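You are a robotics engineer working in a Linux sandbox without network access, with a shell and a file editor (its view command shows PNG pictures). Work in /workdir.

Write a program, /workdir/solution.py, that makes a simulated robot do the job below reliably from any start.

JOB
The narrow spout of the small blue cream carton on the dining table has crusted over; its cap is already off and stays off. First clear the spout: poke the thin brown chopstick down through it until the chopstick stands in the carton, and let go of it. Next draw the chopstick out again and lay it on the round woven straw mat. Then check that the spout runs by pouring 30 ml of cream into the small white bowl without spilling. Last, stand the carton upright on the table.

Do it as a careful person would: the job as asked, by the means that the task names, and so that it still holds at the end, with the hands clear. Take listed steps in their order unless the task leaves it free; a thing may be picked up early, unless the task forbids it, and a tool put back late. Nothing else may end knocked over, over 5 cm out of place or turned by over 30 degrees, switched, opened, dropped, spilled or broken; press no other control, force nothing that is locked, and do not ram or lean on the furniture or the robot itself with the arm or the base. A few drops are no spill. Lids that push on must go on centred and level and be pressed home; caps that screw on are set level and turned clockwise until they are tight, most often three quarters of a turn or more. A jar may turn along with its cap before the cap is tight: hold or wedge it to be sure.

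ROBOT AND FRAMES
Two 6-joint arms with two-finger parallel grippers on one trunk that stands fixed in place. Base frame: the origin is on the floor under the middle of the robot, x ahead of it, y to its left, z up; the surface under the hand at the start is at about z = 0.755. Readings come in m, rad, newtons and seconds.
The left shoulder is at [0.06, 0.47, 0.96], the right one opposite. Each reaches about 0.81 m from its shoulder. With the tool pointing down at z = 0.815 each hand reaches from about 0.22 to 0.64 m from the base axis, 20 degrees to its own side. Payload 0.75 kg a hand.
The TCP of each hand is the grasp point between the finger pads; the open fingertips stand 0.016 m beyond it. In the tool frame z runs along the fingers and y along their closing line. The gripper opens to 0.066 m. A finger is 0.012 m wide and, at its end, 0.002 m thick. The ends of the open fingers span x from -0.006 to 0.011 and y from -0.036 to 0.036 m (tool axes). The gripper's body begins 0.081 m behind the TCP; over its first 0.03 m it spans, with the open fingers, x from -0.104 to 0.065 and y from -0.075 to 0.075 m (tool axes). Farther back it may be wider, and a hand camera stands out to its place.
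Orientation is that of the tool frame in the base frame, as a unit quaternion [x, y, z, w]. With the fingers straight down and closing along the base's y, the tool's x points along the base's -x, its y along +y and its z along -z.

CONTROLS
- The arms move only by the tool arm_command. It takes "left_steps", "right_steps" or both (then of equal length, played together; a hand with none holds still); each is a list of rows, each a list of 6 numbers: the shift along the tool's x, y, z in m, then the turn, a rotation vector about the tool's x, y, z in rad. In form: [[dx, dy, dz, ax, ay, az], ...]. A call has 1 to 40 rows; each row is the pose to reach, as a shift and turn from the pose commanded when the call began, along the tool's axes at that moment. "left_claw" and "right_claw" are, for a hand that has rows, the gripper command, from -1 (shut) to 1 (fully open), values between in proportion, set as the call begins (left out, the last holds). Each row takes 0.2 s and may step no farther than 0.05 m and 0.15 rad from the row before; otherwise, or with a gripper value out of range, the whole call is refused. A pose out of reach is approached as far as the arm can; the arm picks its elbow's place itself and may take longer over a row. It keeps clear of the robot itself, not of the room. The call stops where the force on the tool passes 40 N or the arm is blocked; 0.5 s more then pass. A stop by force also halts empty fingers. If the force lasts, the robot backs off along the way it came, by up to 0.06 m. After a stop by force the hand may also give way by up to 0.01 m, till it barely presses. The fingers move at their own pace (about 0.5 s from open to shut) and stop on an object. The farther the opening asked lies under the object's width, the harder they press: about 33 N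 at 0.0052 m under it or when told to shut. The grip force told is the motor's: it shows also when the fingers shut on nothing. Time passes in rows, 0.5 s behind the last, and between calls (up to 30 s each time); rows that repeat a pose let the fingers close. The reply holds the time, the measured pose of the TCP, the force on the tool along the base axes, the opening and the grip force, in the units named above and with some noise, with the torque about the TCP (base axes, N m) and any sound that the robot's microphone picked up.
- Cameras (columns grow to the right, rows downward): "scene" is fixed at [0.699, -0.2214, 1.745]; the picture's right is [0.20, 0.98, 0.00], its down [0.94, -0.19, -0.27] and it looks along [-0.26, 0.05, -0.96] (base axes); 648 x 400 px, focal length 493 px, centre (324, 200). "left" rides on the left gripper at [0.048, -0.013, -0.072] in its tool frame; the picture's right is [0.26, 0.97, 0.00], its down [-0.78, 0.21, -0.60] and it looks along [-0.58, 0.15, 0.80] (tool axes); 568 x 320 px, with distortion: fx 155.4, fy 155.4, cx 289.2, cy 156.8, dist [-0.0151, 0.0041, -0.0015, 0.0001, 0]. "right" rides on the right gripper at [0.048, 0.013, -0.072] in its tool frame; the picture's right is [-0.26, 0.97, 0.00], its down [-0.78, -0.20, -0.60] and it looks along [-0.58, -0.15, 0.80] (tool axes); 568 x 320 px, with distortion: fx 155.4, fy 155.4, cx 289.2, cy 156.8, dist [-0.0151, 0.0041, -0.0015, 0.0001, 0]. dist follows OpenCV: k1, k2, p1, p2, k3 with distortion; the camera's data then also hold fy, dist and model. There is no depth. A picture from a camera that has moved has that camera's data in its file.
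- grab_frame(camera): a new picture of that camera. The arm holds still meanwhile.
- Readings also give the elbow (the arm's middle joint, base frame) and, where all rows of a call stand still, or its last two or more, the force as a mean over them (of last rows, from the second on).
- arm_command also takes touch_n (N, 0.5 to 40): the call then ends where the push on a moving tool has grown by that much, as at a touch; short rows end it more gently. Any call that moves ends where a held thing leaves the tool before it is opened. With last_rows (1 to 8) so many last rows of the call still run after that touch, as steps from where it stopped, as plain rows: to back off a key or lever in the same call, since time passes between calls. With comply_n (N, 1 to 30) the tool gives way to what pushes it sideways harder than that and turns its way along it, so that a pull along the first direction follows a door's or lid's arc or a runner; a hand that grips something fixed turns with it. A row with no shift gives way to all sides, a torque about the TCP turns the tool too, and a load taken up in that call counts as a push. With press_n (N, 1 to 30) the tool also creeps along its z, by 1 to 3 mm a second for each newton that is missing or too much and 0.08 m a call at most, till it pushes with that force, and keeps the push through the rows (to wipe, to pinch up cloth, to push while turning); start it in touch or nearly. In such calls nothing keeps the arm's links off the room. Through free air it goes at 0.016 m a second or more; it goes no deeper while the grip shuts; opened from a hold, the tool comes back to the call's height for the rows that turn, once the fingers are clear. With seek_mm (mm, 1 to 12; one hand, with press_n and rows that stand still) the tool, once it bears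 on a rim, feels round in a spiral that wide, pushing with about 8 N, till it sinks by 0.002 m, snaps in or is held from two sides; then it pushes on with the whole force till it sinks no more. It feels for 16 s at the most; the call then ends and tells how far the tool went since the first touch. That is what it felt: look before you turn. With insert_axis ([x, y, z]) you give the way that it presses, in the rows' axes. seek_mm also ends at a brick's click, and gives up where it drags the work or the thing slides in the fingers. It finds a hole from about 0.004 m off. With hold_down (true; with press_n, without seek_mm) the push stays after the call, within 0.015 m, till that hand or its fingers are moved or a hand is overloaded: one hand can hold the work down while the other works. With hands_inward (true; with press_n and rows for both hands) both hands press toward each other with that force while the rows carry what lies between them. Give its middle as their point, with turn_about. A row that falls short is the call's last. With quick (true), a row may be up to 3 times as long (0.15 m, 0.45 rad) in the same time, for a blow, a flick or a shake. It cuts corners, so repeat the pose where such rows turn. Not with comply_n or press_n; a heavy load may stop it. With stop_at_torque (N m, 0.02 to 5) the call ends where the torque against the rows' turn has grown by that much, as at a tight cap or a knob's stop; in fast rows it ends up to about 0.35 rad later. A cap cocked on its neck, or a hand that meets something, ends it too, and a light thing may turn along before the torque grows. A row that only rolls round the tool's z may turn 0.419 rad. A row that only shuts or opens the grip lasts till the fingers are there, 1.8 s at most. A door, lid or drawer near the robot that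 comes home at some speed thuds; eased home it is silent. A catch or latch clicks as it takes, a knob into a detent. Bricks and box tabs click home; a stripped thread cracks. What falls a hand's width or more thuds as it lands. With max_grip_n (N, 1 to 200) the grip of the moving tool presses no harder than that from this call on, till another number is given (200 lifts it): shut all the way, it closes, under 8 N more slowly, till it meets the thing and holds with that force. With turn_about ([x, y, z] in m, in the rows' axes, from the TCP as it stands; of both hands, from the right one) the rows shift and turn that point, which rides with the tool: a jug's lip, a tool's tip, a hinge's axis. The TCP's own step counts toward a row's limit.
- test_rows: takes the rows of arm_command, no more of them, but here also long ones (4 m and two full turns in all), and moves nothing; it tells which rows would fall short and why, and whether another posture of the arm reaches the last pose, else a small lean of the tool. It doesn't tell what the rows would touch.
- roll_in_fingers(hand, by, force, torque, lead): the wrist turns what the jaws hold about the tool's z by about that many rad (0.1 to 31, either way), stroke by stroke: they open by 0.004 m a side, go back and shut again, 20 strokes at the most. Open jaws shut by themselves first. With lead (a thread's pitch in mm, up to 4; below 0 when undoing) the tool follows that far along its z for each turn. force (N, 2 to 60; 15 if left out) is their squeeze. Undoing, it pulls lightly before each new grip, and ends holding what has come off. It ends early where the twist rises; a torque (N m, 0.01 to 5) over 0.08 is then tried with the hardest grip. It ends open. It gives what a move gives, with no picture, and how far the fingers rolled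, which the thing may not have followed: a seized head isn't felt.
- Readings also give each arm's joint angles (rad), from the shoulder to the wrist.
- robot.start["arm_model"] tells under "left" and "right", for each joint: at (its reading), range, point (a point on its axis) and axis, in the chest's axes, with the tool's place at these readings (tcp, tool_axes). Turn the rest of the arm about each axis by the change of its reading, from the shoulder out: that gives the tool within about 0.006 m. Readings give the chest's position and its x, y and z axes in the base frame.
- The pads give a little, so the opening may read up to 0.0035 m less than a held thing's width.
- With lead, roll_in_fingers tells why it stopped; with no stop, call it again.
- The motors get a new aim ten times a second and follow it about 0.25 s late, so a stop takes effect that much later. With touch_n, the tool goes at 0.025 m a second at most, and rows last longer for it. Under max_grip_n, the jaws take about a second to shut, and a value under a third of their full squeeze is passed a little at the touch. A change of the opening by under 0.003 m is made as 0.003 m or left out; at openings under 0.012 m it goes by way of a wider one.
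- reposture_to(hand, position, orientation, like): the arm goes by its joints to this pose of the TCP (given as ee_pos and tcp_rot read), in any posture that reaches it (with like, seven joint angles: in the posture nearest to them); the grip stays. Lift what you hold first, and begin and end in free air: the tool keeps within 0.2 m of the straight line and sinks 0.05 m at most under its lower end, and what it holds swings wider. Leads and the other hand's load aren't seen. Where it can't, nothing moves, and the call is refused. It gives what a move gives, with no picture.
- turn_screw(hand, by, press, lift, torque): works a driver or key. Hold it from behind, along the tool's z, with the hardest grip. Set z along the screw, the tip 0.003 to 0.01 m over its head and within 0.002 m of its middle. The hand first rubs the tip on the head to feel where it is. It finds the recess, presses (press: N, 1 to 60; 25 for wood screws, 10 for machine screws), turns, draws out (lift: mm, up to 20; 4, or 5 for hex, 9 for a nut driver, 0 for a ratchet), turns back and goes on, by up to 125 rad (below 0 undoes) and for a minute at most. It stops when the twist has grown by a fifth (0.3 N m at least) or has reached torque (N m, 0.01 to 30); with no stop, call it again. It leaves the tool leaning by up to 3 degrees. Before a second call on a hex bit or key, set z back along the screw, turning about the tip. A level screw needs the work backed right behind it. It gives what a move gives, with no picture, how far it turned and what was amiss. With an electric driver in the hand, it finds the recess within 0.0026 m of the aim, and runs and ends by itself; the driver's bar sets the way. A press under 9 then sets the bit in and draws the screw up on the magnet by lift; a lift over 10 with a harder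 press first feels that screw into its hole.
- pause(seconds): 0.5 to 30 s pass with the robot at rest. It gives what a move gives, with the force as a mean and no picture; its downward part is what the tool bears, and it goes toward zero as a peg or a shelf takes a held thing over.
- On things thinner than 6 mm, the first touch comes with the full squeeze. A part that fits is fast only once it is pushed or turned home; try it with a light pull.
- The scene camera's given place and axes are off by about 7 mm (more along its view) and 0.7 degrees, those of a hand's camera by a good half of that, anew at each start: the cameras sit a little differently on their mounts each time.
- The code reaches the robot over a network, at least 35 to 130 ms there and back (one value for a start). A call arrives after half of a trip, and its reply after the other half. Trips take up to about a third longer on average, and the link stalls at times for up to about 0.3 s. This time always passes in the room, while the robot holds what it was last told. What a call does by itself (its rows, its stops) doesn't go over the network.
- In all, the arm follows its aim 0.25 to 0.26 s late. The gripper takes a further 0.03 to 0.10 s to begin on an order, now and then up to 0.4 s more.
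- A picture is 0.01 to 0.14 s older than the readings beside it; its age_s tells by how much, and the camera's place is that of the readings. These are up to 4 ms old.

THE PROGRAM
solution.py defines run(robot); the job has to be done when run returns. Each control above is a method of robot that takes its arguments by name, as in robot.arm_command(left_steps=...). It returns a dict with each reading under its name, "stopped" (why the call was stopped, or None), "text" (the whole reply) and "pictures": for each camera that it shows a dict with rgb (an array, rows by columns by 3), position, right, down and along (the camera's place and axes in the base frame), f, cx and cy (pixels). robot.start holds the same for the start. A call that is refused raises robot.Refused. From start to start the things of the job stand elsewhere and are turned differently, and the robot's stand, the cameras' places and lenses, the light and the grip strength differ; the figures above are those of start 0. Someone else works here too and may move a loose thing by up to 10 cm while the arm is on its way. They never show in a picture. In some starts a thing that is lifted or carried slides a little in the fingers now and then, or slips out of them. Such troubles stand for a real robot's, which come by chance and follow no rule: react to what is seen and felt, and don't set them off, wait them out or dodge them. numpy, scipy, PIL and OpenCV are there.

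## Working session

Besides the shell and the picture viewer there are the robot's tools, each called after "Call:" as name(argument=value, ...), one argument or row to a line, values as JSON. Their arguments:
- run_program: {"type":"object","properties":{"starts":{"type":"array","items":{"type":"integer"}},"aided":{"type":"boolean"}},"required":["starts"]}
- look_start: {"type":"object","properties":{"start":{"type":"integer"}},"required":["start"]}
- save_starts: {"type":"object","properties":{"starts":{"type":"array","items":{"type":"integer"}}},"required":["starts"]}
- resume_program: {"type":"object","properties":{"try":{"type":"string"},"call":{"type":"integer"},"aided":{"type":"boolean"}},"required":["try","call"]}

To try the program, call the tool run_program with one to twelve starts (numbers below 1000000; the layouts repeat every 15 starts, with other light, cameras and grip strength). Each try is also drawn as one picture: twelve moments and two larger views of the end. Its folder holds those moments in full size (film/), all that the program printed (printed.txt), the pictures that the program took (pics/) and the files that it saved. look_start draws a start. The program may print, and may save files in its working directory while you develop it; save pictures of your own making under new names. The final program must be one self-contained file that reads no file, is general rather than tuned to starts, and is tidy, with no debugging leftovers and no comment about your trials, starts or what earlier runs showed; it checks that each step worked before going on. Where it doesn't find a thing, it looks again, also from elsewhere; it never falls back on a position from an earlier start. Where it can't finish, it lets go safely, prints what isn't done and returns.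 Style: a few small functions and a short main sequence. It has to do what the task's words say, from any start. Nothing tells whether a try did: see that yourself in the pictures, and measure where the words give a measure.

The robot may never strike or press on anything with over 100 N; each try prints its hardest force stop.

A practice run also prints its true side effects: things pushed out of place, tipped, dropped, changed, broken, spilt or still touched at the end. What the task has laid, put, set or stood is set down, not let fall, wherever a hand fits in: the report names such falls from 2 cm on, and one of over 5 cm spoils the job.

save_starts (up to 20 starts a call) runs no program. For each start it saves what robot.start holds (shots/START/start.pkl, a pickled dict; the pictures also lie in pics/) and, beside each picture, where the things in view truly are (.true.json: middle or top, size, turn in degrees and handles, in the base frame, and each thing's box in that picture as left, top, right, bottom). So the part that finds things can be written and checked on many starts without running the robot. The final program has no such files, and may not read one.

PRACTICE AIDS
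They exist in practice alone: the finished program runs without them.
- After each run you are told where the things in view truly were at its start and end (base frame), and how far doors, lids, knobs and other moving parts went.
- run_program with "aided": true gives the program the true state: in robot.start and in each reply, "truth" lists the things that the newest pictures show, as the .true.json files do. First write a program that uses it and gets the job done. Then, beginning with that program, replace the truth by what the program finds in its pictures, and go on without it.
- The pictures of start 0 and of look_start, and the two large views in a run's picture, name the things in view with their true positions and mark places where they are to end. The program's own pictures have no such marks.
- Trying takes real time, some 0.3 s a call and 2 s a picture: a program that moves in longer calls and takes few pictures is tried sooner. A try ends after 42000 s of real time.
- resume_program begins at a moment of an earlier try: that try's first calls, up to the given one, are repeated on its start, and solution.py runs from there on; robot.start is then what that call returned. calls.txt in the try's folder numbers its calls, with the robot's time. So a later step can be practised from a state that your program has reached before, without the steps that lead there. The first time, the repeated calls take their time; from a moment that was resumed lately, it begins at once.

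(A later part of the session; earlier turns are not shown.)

```bash
cd /workdir; cat src/c_cell.py; diff dev/src035/c_cell.py src/c_cell.py; diff dev/src035/d_job.py src/d_job.py
```

```text
# ------------------------------------------------------------------------------- the robot's picture

# Postures high over the table; those to look from are as unlike each other as may be.
PARK = np.array([-0.5, -0.5, 2.25, 0.9, 1.3, -1.65])
RAISED = np.array([0, -0.3, 1.5, 0, 0, 0])
LOOKOUTS = {
    'left': np.array([
        [-1.1, 0.2, 1.7, 0.4, 0.3, -1.1], [-1.0, 0.3, 1.4, 0.5, 1.1, 2.2], [-1.2, 0.6, 1.0, -2.6, -1.2, 2.2],
        [-0.2, 0.65, 0.9, -0.9, 1.5, -1.7], [-0.4, 0.5, 1.5, 2.0, -0.9, -0.8], [-0.8, 0.6, 0.9, 2.8, -1.1, -2.6]]),
    'right': np.array([
        [-0.1, -0.2, 2.0, 0.3, 1.4, -0.9], [0.7, 0.4, 1.2, -0.2, 1.6, 0.8],
        [0.6, -0.3, 2.4, 0.8, 0.3, 1.4], [1.2, -0.3, 2.3, -0.9, 0.6, -2.3], [1.2, 0.2, 1.7, -0.8, 1.4, -1.6],
        [1.0, 0.65, 0.9, 2.4, -1.5, -1.8], [1.1, 0.6, 1.1, 2.5, -1.6, 2.8], [0.2, 0.65, 0.9, 0.7, 1.8, 2.3],
        [-0.2, -0.6, 2.6, -2.2, -0.6, 1.8], [0.1, 0.6, 1.2, -2.2, -1.6, 0.7], [-0.1, 0.5, 1.2, 0.7, 1.8, -2.6],
        [-0.2, 0.5, 1.4, 1.0, 1.5, -1.0]])}
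CAMERAS = 'scene', 'left', 'right'
# How freely a fit may shift and turn a thing: along its own axes or, while it is held, the tool's.
ON_TABLE = np.array([0.02, 0.02, 0, 0, 0, 0.2])
LYING = np.array([0.005, 0.0005, 0, 0, 0.05, 0])
PROPPED = np.array([0.005, 0.003, 0, 0.03, 0.05, 0])
LEANING = np.array([0.005, 0.005, 0, 0.05, 0.05, 0])
IN_FINGERS = np.array([0.005, 0.005, 0.005, 0.03, 0.05, 0.03])
GONE, SEEN, PLAIN = -0.1, 0.15, 0.35                                    # supports: not there, found, beyond doubt
PROPS = {'cap': (0.0138, 0.011), 'bowl': (0.0452, BOWL_RIM)}            # what a chopstick may fall on: radius, height
PLATE_FRONT, PLATE_TOP = 0.17, 0.82                                     # the plate that bears the arms
FAR_SIDE = grid([0.8], [-0.16, -0.08, 0], [0.78, 0.82, 0.86], [0.055])  # shunned: the jugs' part of the table

# path: tool poses that have to be clear; later: poses after them that only have to be in reach.
Plan = namedtuple('Plan', 'cost path later q', defaults=((), None))


def table_places(name):
    """Poses that cover every way in which a thing can rest on the table."""
    if name == 'stick':
        lines = move(grid(np.arange(-0.56, 0.56, 0.004), [0], np.arange(-0.56, 0.56, 0.04)))
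        level = move([0.52, -0.1, TABLE + STICK_RADIUS]) @ turn(Z, np.arange(0, pi, 0.035)) @ turn(X, pi / 2)
        poses = every(level, lines)
        return poses[(np.abs(poses[:, 0, 3] - 0.52) < 0.28) & (np.abs(poses[:, 1, 3] + 0.1) < 0.46)]
    places = move(grid(np.arange(0.26, 0.84, 0.006), np.arange(-0.56, 0.38, 0.006), [TABLE]))
    return every(places, turn(Z, np.arange(0, pi / 2, pi / 12) if name == 'carton' else [0]))


def spout_places(carton):
    """Poses that cover every way in which the chopstick can stand in the carton."""
    play, lean = [-0.005, 0, 0.005], np.arange(-0.24, 0.25, 0.02)
    return carton @ twist(grid(play, play, [SPOUT], lean, lean, [0])) @ move((CARTON_FLOOR + STICK_HALF - SPOUT) * Z)


def propped_places(prop, radius, height):
    """Poses that cover every way in which the chopstick can lie across a round thing or lean on its edge."""
    aside, short = grid(np.arange(0.002 - radius, radius, 0.004), np.arange(0, STICK_HALF + radius, 0.015)).T
    overhang = short - np.sqrt(radius ** 2 - aside ** 2)
    pitch = np.where(overhang > 0, np.arctan2(height, STICK_HALF + overhang), 0)
    rise = STICK_RADIUS + np.where(overhang > 0, STICK_HALF * np.sin(pitch), height)
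    lines = move(np.c_[aside, short, rise]) @ turn(X, pi / 2 - pitch)
    return every(prop @ turn(Z, np.arange(0, 2 * pi, 0.035)), lines)


class Cell:
    """The arms, the cameras, where the things are and what the right hand holds."""

    def __init__(self, robot):
        self.robot, self.reading = robot, dict(robot.start)
        self.arms = {side: Arm(robot, side, self.reading) for side in ('left', 'right')}
        self.left, self.right = self.arms.values()
        self.errors = {'scene': np.zeros(6), 'left': self.left.error, 'right': self.right.error}
        self.poses = {}
        self.load = self.hold = self.origin = None      # the held thing, its pose in the tool, where it was
        self.grasp_view = None                          # the hand camera's picture of it there
        self.way_out = None                             # a tool pose that frees the right hand
        self.tilt = self.poured = 0                     # how far the carton has been tipped, and the ml

    def feel(self):
        """Bring the held thing's pose up to date, or notice that the fingers have lost it."""
        if self.load and self.right.opening < LEAST_WIDTH[self.load]:
            name, self.load = self.load, None
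            raise Failure(f'the {name} slipped out of the fingers')
        if self.load:
            self.poses[self.load] = self.right.tool() @ self.hold

    def look(self, *cameras, wait=0.5):
        """New pictures, once the soft joints have come to rest."""
        self.reading.update(self.robot.pause(seconds=wait))
        self.feel()
        return [View(self, camera) for camera in cameras]

    def survey(self):
        """Look from many sides, find the things and learn the errors of joints and cameras. Of the fixed
        camera's pictures those are used in which the arms hide least."""
        scenes, views = self.look('scene'), []
        self.park(self.right)
        for side, arm in self.arms.items():
            for q in [*LOOKOUTS[side], PARK * arm.signs]:
                self.travel(arm, q)
                scene, hand = self.look('scene', side)
                scenes.append(scene)
                views.append(hand)
        self.calibrate(sorted(scenes, key=lambda scene: np.isnan(scene.tinted('mat')).sum())[:3] + views)

    def calibrate(self, views):
        def agrees(camera):
            return support(sights[camera], 'mat', self.poses['mat']) > (SEEN if camera == 'scene' else PLAIN)

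        cameras = {'scene': CAMERA_SPREAD, 'left': ARM_SPREAD, 'right': ARM_SPREAD}
        sights = {camera: [view for view in views if view.camera == camera] for camera in cameras}
        marks, things = ('carton', 'mat'), ('carton', 'mat', 'bowl', 'cap')
        for name in marks:
            self.poses[name] = search(sights['scene'], name, table_places(name))
        for _ in range(4):
            for side in [side for side in self.arms if not agrees(side)]:
                align(self.arms[side], sights[side], marks)
            fit(self, views, {**cameras, **dict.fromkeys(marks, ON_TABLE)}, (0.03, 0.02, 0.012, 0.008))
            if all(map(agrees, cameras)):
                break
        else:
            raise Failure('the cameras do not agree on where the mat is')
        for name in things:
            self.poses[name] = search(views, name, table_places(name))
        fit(self, views, {**cameras, **dict.fromkeys(things, ON_TABLE)}, (0.012, 0.006, 0.004, 0.003))
        guess = search(views, 'stick', table_places('stick'))
        self.poses['stick'] = self.settle_loose('stick', views, guess)[1]

    def settle(self, name, views, guess, spread, ends=False):
        """Fit a thing from a guess on, a chopstick's ends too if asked; gives its support and its pose."""
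        self.poses[name] = guess
        fit(self, views, {name: spread}, (0.008, 0.005, 0.003))
        pose = self.poses.pop(name)
        pose = slide(views, pose) if ends else pose
        return support(views, name, pose), pose

    def settle_loose(self, name, views, guess):
        """The same for a thing at rest: on the table, on the mat, propped up or on the carton's floor."""
        if name != 'stick':
            return self.settle(name, views, guess, ON_TABLE)
        if guess[2, 2] > 0.7:
            sunk = guess @ move((TABLE + CARTON_FLOOR + STICK_HALF * guess[2, 2] - guess[2, 3]) * Z)
            return self.settle(name, views, sunk, LEANING)
        height = TABLE + STICK_RADIUS + MAT_TOP * (self.from_mat(guess[:3, 3]) < MAT_RADIUS)
        level = move([*guess[:2, 3], height]) @ turn(Z, bearing(guess[:3, 2]) + pi / 2) @ turn(X, pi / 2)
        if 0.0045 < guess[2, 3] - height < BOWL_RIM + 0.005 and self.by_prop(guess):
            raised = move((guess[2, 3] - height) * Z) @ level @ turn(X, -np.arcsin(guess[2, 2]))
            return self.settle(name, views, raised, PROPPED, ends=True)
        return self.settle(name, views, level, LYING, ends=True)

    def by_prop(self, stick):
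        return any(apart(carried(stick, SHAPES['stick'].balls), carried(self.poses[name], SHAPES[name].balls)) < 0.003
                   for name in PROPS)

    def from_mat(self, point):
        return norm(point[:2] - self.poses['mat'][:2, 3])

    def locate(self, name, views):
        """Find a loose thing where it was last seen, or near that, or anywhere; gives its support."""
        last, anywhere = self.poses[name], table_places(name)
        seen, pose = self.settle_loose(name, views, last)
        rounds = [anywhere[norm(anywhere[:, :2, 3] - last[:2, 3], axis=1) < 0.13], anywhere]
        if name == 'stick':
            rounds.insert(int(last[2, 2] < 0.7), spout_places(self.poses['carton']))
            rounds.append(np.vstack([propped_places(self.poses[prop], *size) for prop, size in PROPS.items()]))
        needed = SEEN
        for places in filter(len, rounds):
            rival = self.settle_loose(name, views, search(views, name, places))
            if rival[0] > needed and beats(views, name, rival[1], pose):
                seen, pose = rival
            if seen > PLAIN - 0.1:
                break
            needed = PLAIN
        self.poses[name] = pose if seen > SEEN else last
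        return seen

    def find(self, name, lookouts=0):
        """Locate a thing in new pictures, then from at least so many lookouts, until it shows twice in one place."""
        arm = self.left if self.load else self.right
        views = self.look(*CAMERAS)
        for other in sorted({'carton', 'bowl'} - {name, self.load}):
            if support(views, other, self.poses[other]) < GONE:
                self.locate(other, views)
        for tried, q in enumerate(LOOKOUTS[arm.side]):
            last = self.poses[name]
            if self.locate(name, views) > SEEN and norm(gap(last, self.poses[name])[:3]) < 0.015 and tried >= lookouts:
                if tried:
                    self.park(arm)
                return
            with suppress(Failure):
                self.travel(arm, q)
            scene, hand = self.look('scene', arm.side)
            views = [scene, *views[1:][-3:], hand]
        raise Failure(f'the {name} is not to be seen')

    def confirm(self, name):
        """Make sure that a thing has not been moved since it was last seen, or only a little lengthwise."""
        before = self.poses[name]
        seen = self.locate(name, self.look(*CAMERAS))
        if seen < GONE or norm(gap(before, self.poses[name])[:3] * [1, 1, 0.25]) > 0.005:
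            raise Failure(f'the {name} has been moved')
        self.poses[name] = before

    def track_stick(self, views, ends=False):
        """Find the chopstick between the fingers, where it may have slid or turned; gives its support."""
        tool = self.right.tool()
        seen, pose = self.settle('stick', views, tool @ self.hold, IN_FINGERS, ends)
        pivots = twist(grid([0], [-0.003, 0, 0.003], [0.006, 0.01, 0.014], [0], np.arange(-1.7, 1.7, 0.01), [0]))
        guess = search(views, 'stick', tool @ pivots @ move(-0.01 * Z) @ self.hold)
        rival = self.settle('stick', views, guess, IN_FINGERS, ends)
        if rival[0] > max(seen + 0.1, PLAIN):
            seen, pose = rival
        if seen > SEEN:
            self.hold = inv(tool) @ pose
        self.feel()
        return seen

    def track_carton(self):
        """Measure how far the upright carton has slid or turned between the fingers."""
        view, = self.look('right')
        hold, steps = self.hold, np.arange(-8, 9)
        for shift, angle in ((0.003, 0.04), (0.0005, 0.008)):
            holds = twist(grid(shift * steps, [0], shift * steps, [0], angle * steps, [0])) @ hold
            match = likeness(self.grasp_view, self.origin, view, self.right.tool() @ holds)
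            hold = holds[match.argmax()]
        if match.max() > 0.33:
            self.hold = hold
        self.feel()

    def clearance(self, arm, q, touch=()):
        """The least distance, over a run of postures, between an arm with its load and anything else.
        The fingers and the load may meet what is named in touch."""
        other = self.left if arm is self.right else self.right
        body, tips = arm.balls(q, arm.opening)
        body, tips = body[:, len(UPPER_BALLS):].reshape(-1, 4), tips.reshape(-1, 4)
        things = {name: carried(pose, SHAPES[name].balls) for name, pose in self.poses.items() if name != 'mat'}
        things['arm'] = np.vstack(other.balls(other.q, other.opening)) + [0, 0, 0, 0.03]
        if self.load and arm is self.right:
            del things[self.load]
            load = carried(arm.links(q)[2] @ self.hold, SHAPES[self.load].balls)
            tips = np.vstack([tips, load.reshape(-1, 4)])
        both = np.vstack([body, tips])
        least = [apart(body if name in touch else both, balls) for name, balls in things.items()]
        own = body if 'table' in touch else both
        plate = np.maximum(both[:, 0] - PLATE_FRONT, both[:, 2] - PLATE_TOP) - both[:, 3]
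        table = own[:, 2] - own[:, 3] - TABLE + 0.005
        return min(*least, plate.min(), table.min(), max(apart(both, FAR_SIDE), 0.006))

    def choose(self, arm, plans, touch=(), flips=(1, -1)):
        """The cheapest plan that leaves the arm room, with the posture in which it begins."""
        self.feel()
        best, chosen = -np.inf, None
        for plan in sorted(plans, key=lambda plan: plan.cost):
            if 1 - plan.cost <= best:
                break
            path = through([plan.path[0], *plan.path], 0.03, 0.15)
            poses = np.vstack([path, through([path[-1], *plan.later], 0.05, 0.15)]) if len(plan.later) else path
            for flip in flips:
                q = arm.joints(poses, flip)
                cost = plan.cost + 0.015 * np.abs(q[0] - arm.q).sum()
                ease = min(arm.slack(q) / 0.15, 1)
                if ease > 0.15 and ease - cost > best:
                    ease = min(ease, self.clearance(arm, q[:len(path)], touch) / 0.015)
                    if ease > 0 and ease - cost > best:
                        best, chosen = ease - cost, plan._replace(q=q[0])
        if chosen is None:
            raise Failure(f'the {arm.side} arm has no room for its next move')
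        return chosen

    def travel(self, arm, goal):
        """Go to a posture by the joints, straight or else by way of raised or drawn back postures."""
        def room(postures):
            return self.clearance(arm, np.array(postures))

        if not arm.anchored:
            arm.anchor()
        self.feel()
        start = arm.ordered
        enough = min(0.04, room([start]) - 0.003, room([goal]) - 0.003)
        routes = [arm.sweep(start, goal)]
        for shares, (home, joints) in product(((0.3, 0.3), (0.6, 0.6), (0.3, 1), (1, 0.3), (1, 1)), (
                (RAISED, [0, 1, 1, 0, 0, 0]), (PARK, [0, 1, 1, 0, 0, 0]), (PARK, [1, 1, 1, 0, 0, 0]))):
            detour = [q + share * (home * arm.signs - q) * joints for q, share in zip((start, goal), shares)]
            routes.append(arm.sweep(start, *detour, goal))
        route = max(routes, key=lambda route: min(room(route), enough))
        if room(route) < min(enough, 0.005):
            raise Failure(f'the {arm.side} arm finds no free way')
        arm.play(route)
        arm.sense = np.where(arm.q > goal, -1, 1)

    def park(self, arm):
        if np.abs(arm.q - PARK * arm.signs).max() > 0.15:
            self.travel(arm, PARK * arm.signs)
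20a21
> PROPPED = np.array([0.005, 0.003, 0, 0.03, 0.05, 0])
23a25
> PROPS = {'cap': (0.0138, 0.011), 'bowl': (0.0452, BOWL_RIM)}            # what a chopstick may fall on: radius, height
47a50,59
> def propped_places(prop, radius, height):
>     """Poses that cover every way in which the chopstick can lie across a round thing or lean on its edge."""
>     aside, short = grid(np.arange(0.002 - radius, radius, 0.004), np.arange(0, STICK_HALF + radius, 0.015)).T
>     overhang = short - np.sqrt(radius ** 2 - aside ** 2)
>     pitch = np.where(overhang > 0, np.arctan2(height, STICK_HALF + overhang), 0)
>     rise = STICK_RADIUS + np.where(overhang > 0, STICK_HALF * np.sin(pitch), height)
>     lines = move(np.c_[aside, short, rise]) @ turn(X, pi / 2 - pitch)
>     return every(prop @ turn(Z, np.arange(0, 2 * pi, 0.035)), lines)
> 
> 
121c133
<         """The same for a thing at rest: on the table, on the mat or on the carton's floor."""
---
>         """The same for a thing at rest: on the table, on the mat, propped up or on the carton's floor."""
128a141,143
>         if 0.0045 < guess[2, 3] - height < BOWL_RIM + 0.005 and self.by_prop(guess):
>             raised = move((guess[2, 3] - height) * Z) @ level @ turn(X, -np.arcsin(guess[2, 2]))
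>             return self.settle(name, views, raised, PROPPED, ends=True)
130a146,149
>     def by_prop(self, stick):
>         return any(apart(carried(stick, SHAPES['stick'].balls), carried(self.poses[name], SHAPES[name].balls)) < 0.003
>                    for name in PROPS)
> 
140a160
>             rounds.append(np.vstack([propped_places(self.poses[prop], *size) for prop, size in PROPS.items()]))
92c92,93
<         point[2] = TABLE + STICK_RADIUS - BRUSH + MAT_TOP * (cell.from_mat(point) < MAT_RADIUS)
---
>         lowest = TABLE + STICK_RADIUS - BRUSH + MAT_TOP * (cell.from_mat(point) < MAT_RADIUS)
>         point[2] = max(point[2] - 0.006, lowest)
```

```bash
cd /workdir; cat src/b_vision.py; sed -n 64,140p src/d_job.py
```

```text
# ------------------------------------------------------------------------------------------ vision

# outline: points, their tangents and the normals of the two faces that meet there; colour: the mix of
# red, green and blue in which the thing stands out by about contrast; radius: that of a dark
# rod, whose contrast is taken as a log ratio so that it holds in shadows too.
Shape = namedtuple('Shape', 'outline colour contrast radius balls')


def ring(radius, height, count, first=(0, 1), second=(0, -1)):
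    """A level circle between two faces whose normals are given as (outward, upward)."""
    angles = np.arange(count) * 2 * pi / count
    out = np.c_[np.cos(angles), np.sin(angles), np.zeros(count)]
    faces = [outward * out + upward * Z for outward, upward in (first, second)]
    return np.stack([radius * out + height * Z, np.cross(Z, out), *faces], 1)


def box(half):
    """The edges of a box that stands on the origin."""
    return np.array([(half * (Z + a + b + along * np.cross(a, b)), np.cross(a, b), a, b)
                     for a, b in combinations([X, -X, Y, -Y, Z, -Z], 2) if a @ b == 0
                     for along in np.linspace(-0.75, 0.75, 6)])


CARTON_HALF = np.array([0.0278, 0.0278, 0.0612])
CARTON_SKIN = np.array([(CARTON_HALF * (Z + normal + u * along + v * np.cross(normal, along)), normal)
                        for normal, along in ((X, Z), (-X, Z), (Y, Z), (-Y, Z), (Z, X))
                        for u, v in grid(np.linspace(-0.9, 0.9, 37), np.linspace(-0.85, 0.85, 17))])
FLANGE = ring(0.0161, 0.125, 16, (-1, -0.4), (0, 1))
ALONG_STICK = np.r_[-0.165, -0.145, -0.125, np.linspace(-0.105, 0.105, 22), 0.125, 0.145, 0.165]
SHAPES = {
    'mat': Shape(ring(MAT_RADIUS, 0.003, 48), (-0.3, 1, -0.5), 25, 0, np.zeros((0, 4))),
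    'bowl': Shape(ring(0.0452, BOWL_RIM, 32, second=(1, -0.3)), (-0.3, 0.5, 0.5), 50, 0,
                  np.c_[ring(0.034, 0.029, 14)[:, 0], np.full(14, 0.014)]),
    'carton': Shape(np.vstack([box(CARTON_HALF), FLANGE]), (-1, 0, 1), 45, 0,
                    np.vstack([grid([-0.015, 0.015], [-0.015, 0.015], np.linspace(0.012, 0.111, 6), [0.019]),
                               [0, 0, 0.122, 0.017]])),
    'spout': Shape(np.vstack([ring(0.0082, SPOUT, 24), FLANGE]), (-0.33, -0.33, -0.33), 40, 0, None),
    'cap': Shape(np.vstack([ring(0.0138, 0.010, 12, second=(1, 0)), ring(0.0138, 0, 12, first=(1, 0))]),
                 (-1, 0, 1), 60, 0, np.array([[0, 0, 0.002, 0.016]])),
    'stick': Shape(np.array([(along * Z, Z, X, -X) for along in ALONG_STICK]),
                   (1, 0, -0.5), 0.28, STICK_RADIUS, grid([0], [0], ALONG_STICK[3:-3], [0.006])),
}
CAMERA_SPREAD = np.r_[[0.007] * 3, [0.01] * 3]
ARM_SPREAD = np.r_[0.016, 0.008, 0.008, 0.04, 0.03, 0.05, [0.003] * 3, CAMERA_SPREAD]
RANDOM = np.random.default_rng(0)


class View:
    """A new picture, freed of distortion, with the postures that the arms have in it."""

    def __init__(self, cell, camera):
        picture = cell.robot.grab_frame(camera=camera)['pictures'][camera]
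        self.cell, self.camera = cell, camera
        self.postures = {side: (arm.q, arm.opening) for side, arm in cell.arms.items()}
        self.mount = move(picture['position'])
        axes = np.c_[picture['right'], picture['down'], picture['along']]
        self.mount[:3, :3] = Rotation.from_matrix(axes).as_matrix()
        if camera in cell.arms:
            self.mount = inv(cell.arms[camera].links(cell.arms[camera].q, corrected=False)[2]) @ self.mount
        self.lens = np.array([[picture['f'], 0, picture['cx'] - 0.5],
                              [0, picture.get('fy', picture['f']), picture['cy'] - 0.5], [0, 0, 1]])
        rgb = np.asarray(picture['rgb'], np.float32)
        maps = cv2.initUndistortRectifyMap(self.lens, np.array(picture.get('dist', np.zeros(5)), float), None,
                                           self.lens, rgb.shape[1::-1], cv2.CV_32FC1)
        self.rgb = cv2.remap(cv2.GaussianBlur(rgb, (0, 0), 0.6), *maps, cv2.INTER_CUBIC,
                             borderMode=cv2.BORDER_REPLICATE)

    def eye(self):
        """The camera's pose, by what is now known of its errors."""
        pose = self.mount @ twist(self.cell.errors[self.camera][-6:])
        if self.camera == 'scene':
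            return pose
        return self.cell.arms[self.camera].links(self.postures[self.camera][0])[2] @ pose

    def tinted(self, name, colour=None):
        """The picture in a thing's colour mix; NaN where an arm or the carton is in the way."""
        balls = [part for side, arm in self.cell.arms.items() for part in arm.balls(*self.postures[side])]
        if name not in ('carton', 'spout') and 'carton' in self.cell.poses:
            balls.append(carried(self.cell.poses['carton'], SHAPES['carton'].balls))
        balls = carried(inv(self.eye()), np.vstack(balls))
        tangent = norm(balls[:, :3], axis=1) ** 2 - balls[:, 3] ** 2
        height, width = self.rgb.shape[:2]
        rays = grid(np.arange(0.5, width, 2), np.arange(0.5, height, 2), [1]) @ inv(self.lens).T
        limits = balls[tangent > 1e-3, :3] / np.sqrt(tangent[tangent > 1e-3, None])
        hidden = ((np.float32(limits) @ np.float32(rays.T)).max(0) > norm(rays, axis=1)).reshape((width + 1) // 2, -1).T
        image = self.rgb @ np.float32(colour or SHAPES[name].colour)
        image[hidden.repeat(2, 0).repeat(2, 1)[:height, :width]] = np.nan
        return np.log(np.maximum(image, 0) + 10) if SHAPES[name].radius else image

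    def project(self, points, eye):
        """Pixels (column, row) of points of the base frame."""
        seen = (points - eye[:3, 3]) @ eye[:3, :3] @ self.lens.T
        return np.moveaxis(seen[..., :2] / np.maximum(seen[..., 2:], 1e-3), -1, 0)

    def trace(self, shape, poses):
        """Pixels of a shape's outline at each pose, their outward normals (NaN where they are not on
        the silhouette) and the pixels that a metre spans there."""
        points, tangents, first, second = np.float32(shape.outline.transpose(1, 2, 0))
        local = np.float32(inv(self.eye()) @ poses)[:, :3]
        matrix = np.float32(self.lens) @ local
        seen, along = matrix[..., :3] @ points + matrix[..., 3:], matrix[..., :3] @ tangents
        depth = np.where(seen[:, 2] > 0.02, seen[:, 2], np.nan)
        pixels = seen[:, :2].swapaxes(0, 1) / depth
        right, down = along[:, :2].swapaxes(0, 1) - pixels * along[:, 2]
        side = 1
        if not shape.radius:
            viewer = -np.einsum('nij,ni->nj', local[..., :3], local[..., 3])
            facing = [viewer @ face > (face * points).sum(0) for face in (first, second)]
            side = np.where(facing[0] == facing[1], np.nan, 2 * facing[0] - 1)
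        return pixels, np.array([-down, right]) * side / (np.hypot(right, down) + 1e-9), self.lens[0, 0] / depth


def sample(image, pixels):
    return map_coordinates(image, np.nan_to_num(pixels[::-1], nan=-9), order=1, cval=np.nan)


def contrast(image, shape, pixels, normals, scale, span):
    """How much the picture looks like the shape's outline at these pixels, 1 being a clear edge: one
    array of that for an outline, two for the two sides of a rod."""
    def at(offset):
        return sample(image, pixels + normals * offset) / shape.contrast

    if not shape.radius:
        return np.array([at(-span) - at(span)])
    half = shape.radius * scale
    core = np.maximum(half - span, 0)
    return np.where(half > 0.8, [at(-half - span) - at(-core), at(half + span) - at(core)], np.nan)


def votes(view, name, poses, blur):
    """For each pose and outline point: up to 0.6 for an edge within blur, under 0 for none, NaN if hidden.
    A line with unlike sides, or one that runs on beyond the ends, is not the chopstick."""
    image, found = view.tinted(name), []
    for first in range(0, len(poses), 20000):
        pixels, normals, scale = view.trace(SHAPES[name], poses[first:first + 20000])
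        sides = contrast(image, SHAPES[name], pixels, normals, scale, np.maximum(blur * scale, 1.8))
        found.append(np.clip(sides.min(0) - 0.1 * np.ptp(sides, axis=0), 0, 1))
    found = np.concatenate(found)
    if name != 'stick':
        return found - 0.4
    return np.where(np.abs(ALONG_STICK) < STICK_HALF, 0.86 * found - 0.26, -5 * np.maximum(found - 0.15, 0))


def evidence(views, name, poses):
    """The sum of all votes for each of the poses."""
    return sum(np.nansum(votes(view, name, poses, 0.0015), 1) for view in views)


def beats(views, name, rival, pose):
    """Whether a rival pose gets clearly more votes than the one that was believed so far."""
    new, old = evidence(views, name, np.array([rival, pose]))
    return new > old + max(1.5, 0.1 * old)


def search(views, name, poses):
    """The pose that gets the most votes. The worse half drops out after each view, and the best few
    are tried again with small nudges."""
    total = np.zeros(len(poses))
    for view in sorted(views, key=lambda view: view.camera != 'scene'):
        total += np.nansum(votes(view, name, poses, 0.003 if name == 'stick' else 0.005), 1)
        if len(poses) > 5000:
            keep = total >= np.median(total)
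            poses, total = poses[keep], total[keep]
    if name == 'stick':
        steps = np.array([-0.013, 0, 0.013])
        poses = every(poses[np.argsort(-total)[:60]], twist(grid(steps / 10, [0], steps, [0], steps, [0])))
        total = evidence(views, name, poses)
    return poses[total.argmax()]


def support(views, name, pose):
    """How plainly a thing shows at a pose: 1 at best, under 0 if it is not there."""
    cast = np.concatenate([votes(view, name, pose[None], 0.0015)[0] for view in views])
    return np.nansum(cast) / 0.6 / (np.isfinite(cast).sum() + 6)


def slide(views, pose):
    """The chopstick's pose, shifted along its axis until it ends where it is seen to end."""
    shifts = np.arange(-0.044, 0.045, 0.002)
    poses = pose @ move(np.outer(shifts, Z))
    total = np.convolve(evidence(views, 'stick', poses), np.ones(5), 'valid')
    return poses[2 + (total - 100 * np.abs(shifts[2:-2])).argmax()]


def pattern(view):
    """The fine pattern of a picture, freed of how bright and how hazy each part of it is."""
    image = np.log(np.maximum(view.rgb[..., 0], 0) + 30)
    fine = cv2.GaussianBlur(image, (0, 0), 1) - cv2.GaussianBlur(image, (0, 0), 4)
    return fine / np.sqrt(cv2.GaussianBlur(fine ** 2, (0, 0), 4) + 0.0009)


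def likeness(first, pose, view, poses):
    """How well the carton's print, as it showed at a pose in a first view, matches a view at each of the poses."""
    def shades(view, poses):
        spots = points @ poses[:, :3, :3].swapaxes(1, 2) + poses[:, None, :3, 3]
        values = sample(pattern(view), view.project(spots, view.eye()))
        values = np.nan_to_num(values - np.nanmean(values, 1, keepdims=True))
        return values / norm(values, axis=1, keepdims=True)

    points, normals = CARTON_SKIN.swapaxes(0, 1)
    points = points[(((inv(pose) @ first.eye())[:3, 3] - points) * normals).sum(1) > 0]
    return shades(view, poses) @ shades(first, pose[None])[0]


def align(arm, views, names):
    """Try joint offsets at random, ever closer round the best, until the things show about where they are."""
    arm.error[:] = 0
    for share, blur in ((1.5, 0.02), (0.6, 0.014), (0.3, 0.008)):
        tried, total = RANDOM.normal(0, share * ARM_SPREAD[:6], (3000, 6)), 0
        for view, name in product(views, names):
            eyes = arm.links(view.postures[arm.side][0] + tried)[2] @ view.mount
            total += np.nansum(votes(view, name, view.eye() @ inv(eyes) @ view.cell.poses[name], blur), 1)
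        arm.error[:6] += tried[total.argmax()]


def edges(view, image, name, pose, window):
    """Outline points that have an edge within a window: the points, the edges' pixels, their weighted normals."""
    shape, steps = SHAPES[name], np.linspace(-1, 1, 41)
    pixels, normals, scale = (part[..., 0, :, None] for part in view.trace(shape, pose[None]))
    reach = np.maximum(window * scale, 3)
    tried = pixels + normals * reach * steps
    sides = contrast(image, shape, tried, normals, scale, np.maximum(reach / 12, 1.3))
    found = np.minimum(sides.mean(0), 2 * sides.min(0))
    best = gaussian_filter1d(np.nan_to_num(found), 1.5).argmax(1).clip(2, 38)
    rows = np.arange(len(best))
    good = (found[rows, best] > 0.25) & (np.abs(best - 20) < 18) & np.isfinite(
        found[rows, best - 2] + found[rows, best + 2] + found[:, 20])
    return shape.outline[good, 0], tried[:, rows, best][:, good], (normals * 6 / reach)[:, good, 0]


def fit(cell, views, spreads, windows):
    """Correct the named things' poses and cameras' errors, each by about its spread, until the outlines
    meet the edges in the views. The edges are sought anew within each of the windows."""
    names = [name for name in spreads if name in SHAPES]
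    before, images = dict(cell.poses), [[view.tinted(name) for name in names] for view in views]
    spread = np.concatenate(list(spreads.values()))
    cuts = np.cumsum([len(part) for part in spreads.values()])

    def adopt(state):
        for name, part in zip(spreads, np.split(state * spread, cuts)):
            if name in names:
                pivot = cell.right.tool() if name == cell.load else before[name]
                cell.poses[name] = pivot @ twist(part) @ inv(pivot) @ before[name]
            else:
                cell.errors[name][:] = part

    def misses(state):
        adopt(state)
        result = []
        for view, found in zip(views, matches):
            eye = view.eye()
            for name, (points, pixels, normals) in zip(names, found):
                points = points @ cell.poses[name][:3, :3].T + cell.poses[name][:3, 3]
                result.append(((view.project(points, eye) - pixels) * normals).sum(0))
        return np.concatenate(result)

    state = np.concatenate([np.zeros(6) if name in names else cell.errors[name] / spreads[name]
                            for name in spreads])
    for window in windows:
        matches = [[edges(view, image, name, cell.poses[name], window) for name, image in zip(names, tints)]
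                   for view, tints in zip(views, images)]
        miss, step, unit = misses(state), np.zeros(len(state)), np.eye(len(state))
        slopes = np.array([(misses(state + 1e-3 * nudge) - miss) / 1e-3 if free else 0 * miss
                           for nudge, free in zip(unit, spread)])
        for tolerance in (4, 2, 1, 1):
            weighted = slopes / (1 + ((miss + step @ slopes) / tolerance) ** 2)
            step = -np.linalg.solve(weighted @ slopes.T + unit, weighted @ miss + state)
        state += step
        adopt(state)


def level_grip(heading, slant):
    """The turn of the tool in which a chopstick held at a slant lies level, pointing along a heading."""
    return aim(heading, abs(slant), pi * (slant < 0))


def threaded(cell, stick, way, out):
    """A chopstick turned to lie along a way through the spout, its tip that far out of it."""
    pose = swing(stick[:3, 2], way) @ stick
    pose[:3, 3] = cell.poses['carton'][:3, 3] + SPOUT * Z + (out + STICK_HALF) * way / norm(way)
    return pose


def off_spout(cell):
    """How far the chopstick's axis passes from the middle of the spout."""
    return norm((inv(cell.poses['stick']) @ cell.poses['carton'] @ [0, 0, SPOUT, 1])[:2])


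def stands(cell):
    stick = cell.poses['stick']
    return stick[2, 2] > 0.9 and off_spout(cell) < 0.012 and stick[2, 3] < TABLE + SPOUT


def lying_grips(cell, slants):
    """Plans to pick up the lying chopstick near one end, at the first slant that will do."""
    for end, (rank, slant), along in product((0, pi), enumerate(radians(slants)), (0.085, 0.065, 0.045)):
        stick = cell.poses['stick'] @ turn(X, end)
        point = stick[:3, 3] + along * stick[:3, 2]
        lowest = TABLE + STICK_RADIUS - BRUSH + MAT_TOP * (cell.from_mat(point) < MAT_RADIUS)
        point[2] = max(point[2] - 0.006, lowest)
        depth = 0.016 - (STICK_RADIUS - 0.006 * abs(np.cos(slant))) / abs(np.sin(slant))
        grip = move(point) @ level_grip(bearing(-stick[:3, 2]), slant) @ move(-depth * Z)
        yield Plan(0.15 * rank + 5 * (0.085 - along), move(np.outer([0.13, 0.025, 0, 0.023], Z)) @ grip)


def inward_plans(cell):
    """Plans to carry the held chopstick away from the table's edge, low over the table, and to raise it there."""
    here, depth = cell.right.tool(), cell.poses['stick'][0, 3]
    yield Plan(2, [move(0.13 * Z) @ here])
    for shift in grid(np.arange(0, 0.13, 0.02), np.arange(-0.12, 0.13, 0.04), [0]):
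        path = move([0.2 * shift, shift, shift + 0.11 * Z]) @ here
        yield Plan(6 * max(0, 0.54 - depth - shift[0]) + norm(shift), path)


def pick_stick(cell, slants):
    cell.park(cell.left)
    cell.find('stick', lookouts=2)
    take(cell, 'stick', lambda: lying_grips(cell, slants), 0.034, 200)
    cell.right.follow(*cell.choose(cell.right, inward_plans(cell), ('table', 'cap'), [cell.right.flip]).path, pace=0.7)


def standing_grips(cell):
    """Plans to take the standing chopstick by its top and draw it out, leaning it toward the shoulder."""
    if not stands(cell):
        raise Failure('the chopstick is no longer where it stood')
    stick = cell.poses['stick']
    outward = bearing(stick[:3, 3] - cell.right.shoulder)
    leaning = aim(outward, radians(-105))[:3, 2]
    drawn = [threaded(cell, stick, stick[:3, 2] + share * (leaning - stick[:3, 2]), out)
             for share, out in ((0.3, -0.08), (0.65, -0.03), (1, 0.03))]
    for pitch, aside in product((50, 40, 30), range(-60, 61, 10)):
        grip = (move(stick[:3, 3] + 0.09 * stick[:3, 2]) @ swing(Z, stick[:3, 2])
                @ aim(outward + radians(aside), radians(pitch), pi) @ move(-0.007 * Z))
        yield Plan((50 - pitch) / 60 + abs(aside) / 300, [grip @ move(-0.07 * Z), grip @ move(-0.03 * Z), grip,
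                                                         *drawn @ inv(stick) @ grip])


def poke_plans(cell):
    """Plans to lower the held chopstick through the spout to the carton's floor and back away, best
    from the right, which leaves room for the left hand."""
    for spin in np.arange(0, 2 * pi, pi / 12):
        afar, place = (threaded(cell, turn(Z, spin), Z, out) @ inv(cell.hold)
                       for out in (0.05, CARTON_FLOOR + 0.002 - SPOUT))
        yield Plan(abs(bearing(place[:3, 2]) - 1.4) / 4, [afar, place, place @ move(-0.06 * Z)])


def lay_plans(cell, spots, cost):
```

```bash
cd /workdir; export OMP_NUM_THREADS=1 OPENBLAS_NUM_THREADS=1; cat dev/mont.py; cat dev/off.py; grep -n -i "left the tool" runs/035_start113/calls.txt runs/035_start114/calls.txt | cut -c1-250; sed -n 1,5p runs/035_start113/calls.txt | cut -c1-300; python dev/mont.py 4 0.6 runs/035_start1{12,13,14,15,16,17,18,19,20,21,22,23}/film/11_*.png
```

```text
import sys,cv2,numpy as np,glob,os
def mont(files,out,cols=2,scale=1.0):
    ims=[]
    for f in files:
        im=cv2.imread(f) if isinstance(f,str) else f
        im=cv2.resize(im,None,fx=scale,fy=scale,interpolation=cv2.INTER_CUBIC if scale>1 else cv2.INTER_AREA)
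        if isinstance(f,str): cv2.putText(im,os.path.basename(f)[:-4],(4,14),0,0.45,(0,255,0),1)
        ims.append(im)
    h=max(i.shape[0] for i in ims); w=max(i.shape[1] for i in ims)
    rows=(len(ims)+cols-1)//cols
    M=np.zeros((rows*h,cols*w,3),np.uint8)
    for k,i in enumerate(ims): M[k//cols*h:k//cols*h+i.shape[0],k%cols*w:k%cols*w+i.shape[1]]=i
    cv2.imwrite(out,M)
if __name__=='__main__':
    mont(sys.argv[3:],'/workdir/m.png',int(sys.argv[1]),float(sys.argv[2]))
import sys,json,pickle,time,glob,os
import numpy as np
sys.path.insert(0,'/workdir/dev')
from mont import mont
for f in sorted(glob.glob('/workdir/src/*.py')): exec(compile(open(f).read(),f,'exec'))
np.set_printoptions(precision=2,suppress=True,linewidth=180)
def layout(s):
    T={t['name']:t for t in json.load(open(f'/workdir/shots/{s%15}/pics/000_scene.true.json'))['things']}
    P={}
    for n,k in (('mat','woven place mat'),('bowl','ramekin'),('carton','heavy cream carton'),('stick','chopstick'),('cap','lid')):
        if k not in T: continue
        t=T[k]; P[n]=move([*t['centre'][:2],TABLE])@turn(Z,radians(t['yaw']))
    P['stick']=P['stick']@move(.003*Z)@turn(X,pi/2)
    return P
class Feed:
    def __init__(s,start): s.start=start
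    def grab_frame(s,camera): return s.r
def load(run):
    st,log=pickle.load(open(f'/workdir/runs/{run}/log.pkl','rb'))[:2]
    f=Feed(st); cell=Cell(f); views=[]
    for i,(name,kw,r) in enumerate(log):
        if r is None: continue
        if name=='grab_frame':
            f.r=r; v=View(cell,kw['camera']); v.raw=r['pictures'][kw['camera']]; v.call=i+1; v.truth=r.get('truth'); views.append(v)
        else: cell.reading.update(r)
    return cell,views,log
def show(v,poses=None,S=2,mask='mat'):
    im=np.clip(v.rgb[:,:,::-1],0,255).copy()
    if mask: im[np.isnan(v.tinted(mask))]+=(0,0,50)
    im=cv2.resize(np.clip(im,0,255).astype(np.uint8),None,fx=S,fy=S,interpolation=cv2.INTER_CUBIC)
    for n,P in (poses or v.cell.poses).items():
        px,nr,sc=v.trace(SHAPES[n],P[None]); vt=votes(v,n,P[None],.0015)[0]
        for p,w in zip(px[:,0].T,vt):
            if np.isfinite(w): cv2.circle(im,tuple((((p+.5)*S-.5)*16).astype(int)),int(12*S),(0,255,0) if w>0 else (255,0,255),-1,cv2.LINE_AA,4)
    cv2.putText(im,f'{v.camera} {getattr(v,"call","")}',(4,16),0,.55,(0,255,255),1)
    return im
def compare(cell,P):
    ns=[n for n in ('mat','bowl','carton','cap','stick') if n in cell.poses and n in P]
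    A=np.array([cell.poses[n][:2,3] for n in ns]); B=np.array([P[n][:2,3] for n in ns])
    a,b=A[:3]-A[:3].mean(0),B[:3]-B[:3].mean(0); ang=np.arctan2((a[:,0]*b[:,1]-a[:,1]*b[:,0]).sum(),(a*b).sum())
    R=turn(Z,ang)[:2,:2]; E=((A-A[:3].mean(0))@R.T+B[:3].mean(0)-B)*1e3
    yaw=(np.degrees(bearing(cell.poses['carton'][:,0])+ang-bearing(P['carton'][:,0]))+45)%90-45
    sy=(np.degrees(bearing(cell.poses['stick'][:,2])+ang-bearing(P['stick'][:,2]))+90)%180-90 if 'stick' in ns else 0
    return ' '.join(f'{n} {e[0]:.1f},{e[1]:.1f}' for n,e in zip(ns,E))+f' cyaw {yaw:.1f} syaw {sy:.1f} gauge {np.degrees(ang):.1f}'
NM={'mat':'woven place mat','bowl':'ramekin','carton':'heavy cream carton','stick':'chopstick','cap':'lid'}
def cases(run,name=None,kind=None,calls=None):
    st,log,C=pickle.load(open(f'{run}/log.pkl','rb')); f=Feed(st)
    for c in C:
        if (name and c['name']!=name) or (kind and c['kind']!=kind) or (calls and c['call'] not in calls): continue
        cell=Cell(f); cell.poses=dict(c['poses']); cell.load,cell.hold=c['load'],c['hold']
        for k,e in c['errors'].items(): cell.errors[k][:]=e
        pass
        V=[]
        for call,cam,post in c['views']:
            f.r=log[call-1][2]; cell.reading.update(lastr(log,call)); v=View(cell,cam); v.call=call; V.append(v)
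        cell.reading.update(lastr(log,c['call']))
        yield c,cell,V
def crop(v,pose,name='stick',size=300,mask='stick',dots=True):
    px=v.trace(SHAPES[name],pose[None])[0][:,0]; H,W=v.rgb.shape[:2]
    ok=np.isfinite(px[0])&(px[0]>-20)&(px[0]<W+20)&(px[1]>-20)&(px[1]<H+20)
    if not ok.any(): return np.zeros((size,size,3),np.uint8)
    px=px[:,ok]; c=(px.min(1)+px.max(1))/2; h=max((px.max(1)-px.min(1)).max()/2+15,30); S=int(np.clip(size/(2*h)+1,1,5))
    im=show(v,{name:pose} if dots else {name:move([9,9,9])},S,mask)
    im=cv2.resize(cv2.getRectSubPix(im,(int(2*h*S),)*2,tuple(map(float,c*S))),(size,size),interpolation=cv2.INTER_AREA)
    cv2.putText(im,f'{v.camera} {v.call}',(4,14),0,.45,(0,255,255),1); return im
def lastr(log,call): return next((r for n,k,r in log[:call][::-1] if r and n!='grab_frame'),{})
1 1.1 s pause
2 1.1 s grab_frame
3 2.0 s reposture_to
4 5.4 s arm_command
5 6.2 s reposture_to
```

View /workdir/m.png

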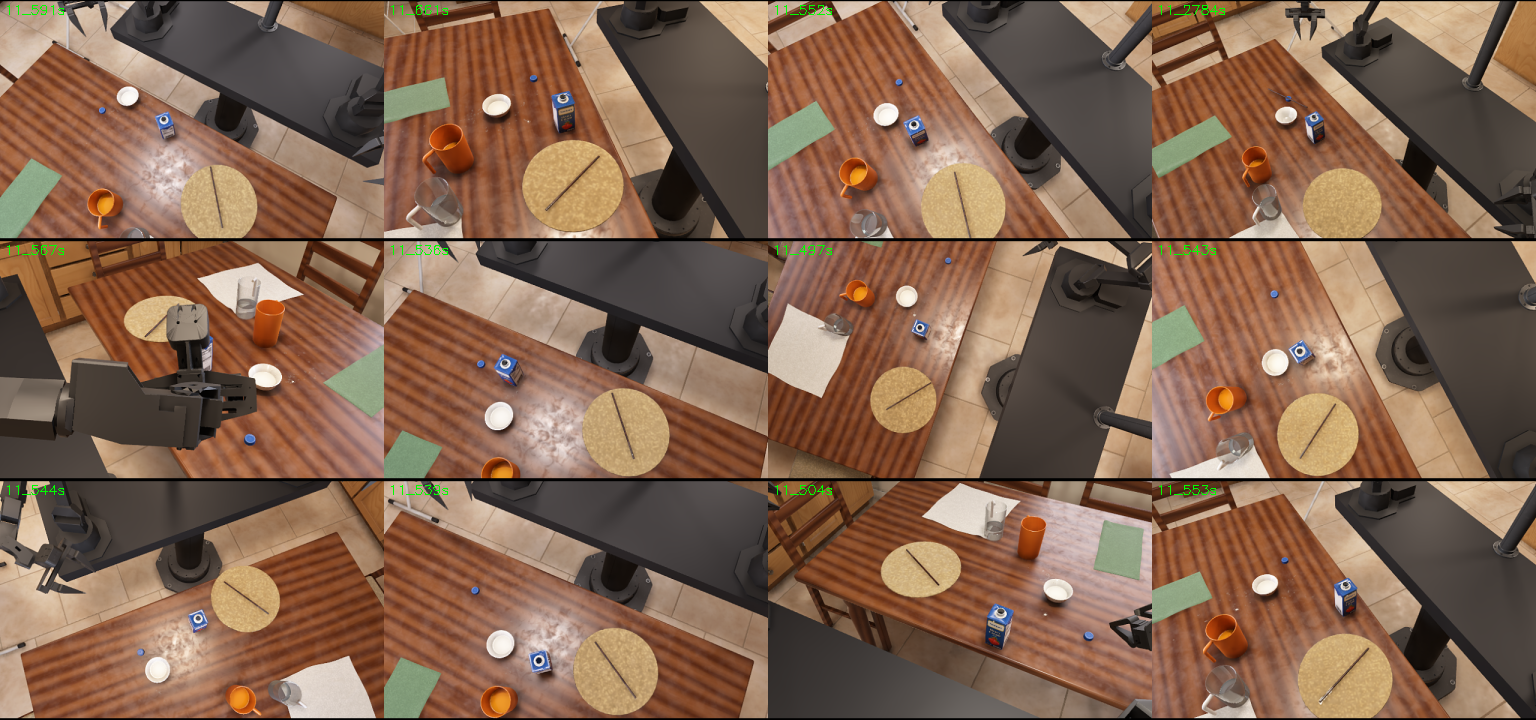

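```bash
cd /workdir; for s in 113 114; do echo == $s; awk '{print $1,$2,$4}' runs/035_start$s/calls.txt | tr '\n' ';' | sed 's/grab_frame/G/g;s/arm_command/A/g;s/pause/P/g;s/reposture_to/R/g' | cut -c1-200;  grep -n reposture runs/035_start$s/calls.txt; done; python dev/mont.py 2 1 runs/035_start113/film.png runs/035_start114/film.png; python -c "
import cv2;print(cv2.imread('runs/035_start113/film.png').shape)"
```

```text
== 113
1 1.1 P;2 1.1 G;3 2.0 R;4 5.4 A;5 6.2 R;6 8.6 A;7 9.6 P;8 9.7 G;9 9.8 G;10 15.6 A;11 16.7 P;12 16.8 G;13 16.8 G;14 23.9 A;15 25.0 P;16 25.0 G;17 25.1 G;18 33.9 A;19 34.7 A;20 35.7 P;21 35.8 G;22 35.9 
3:3 2.0 s reposture_to
5:5 6.2 s reposture_to
127:127 218.7 s reposture_to
== 114
1 1.1 P;2 1.1 G;3 1.9 R;4 4.9 A;5 5.7 R;6 8.1 A;7 9.1 P;8 9.2 G;9 9.3 G;10 15.1 A;11 16.1 P;12 16.2 G;13 16.3 G;14 23.3 A;15 24.4 P;16 24.4 G;17 24.5 G;18 33.1 A;19 33.9 A;20 35.0 P;21 35.0 G;22 35.1 
3:3 1.9 s reposture_to
5:5 5.7 s reposture_to
128:128 202.8 s reposture_to
(1000, 1280, 3)
```

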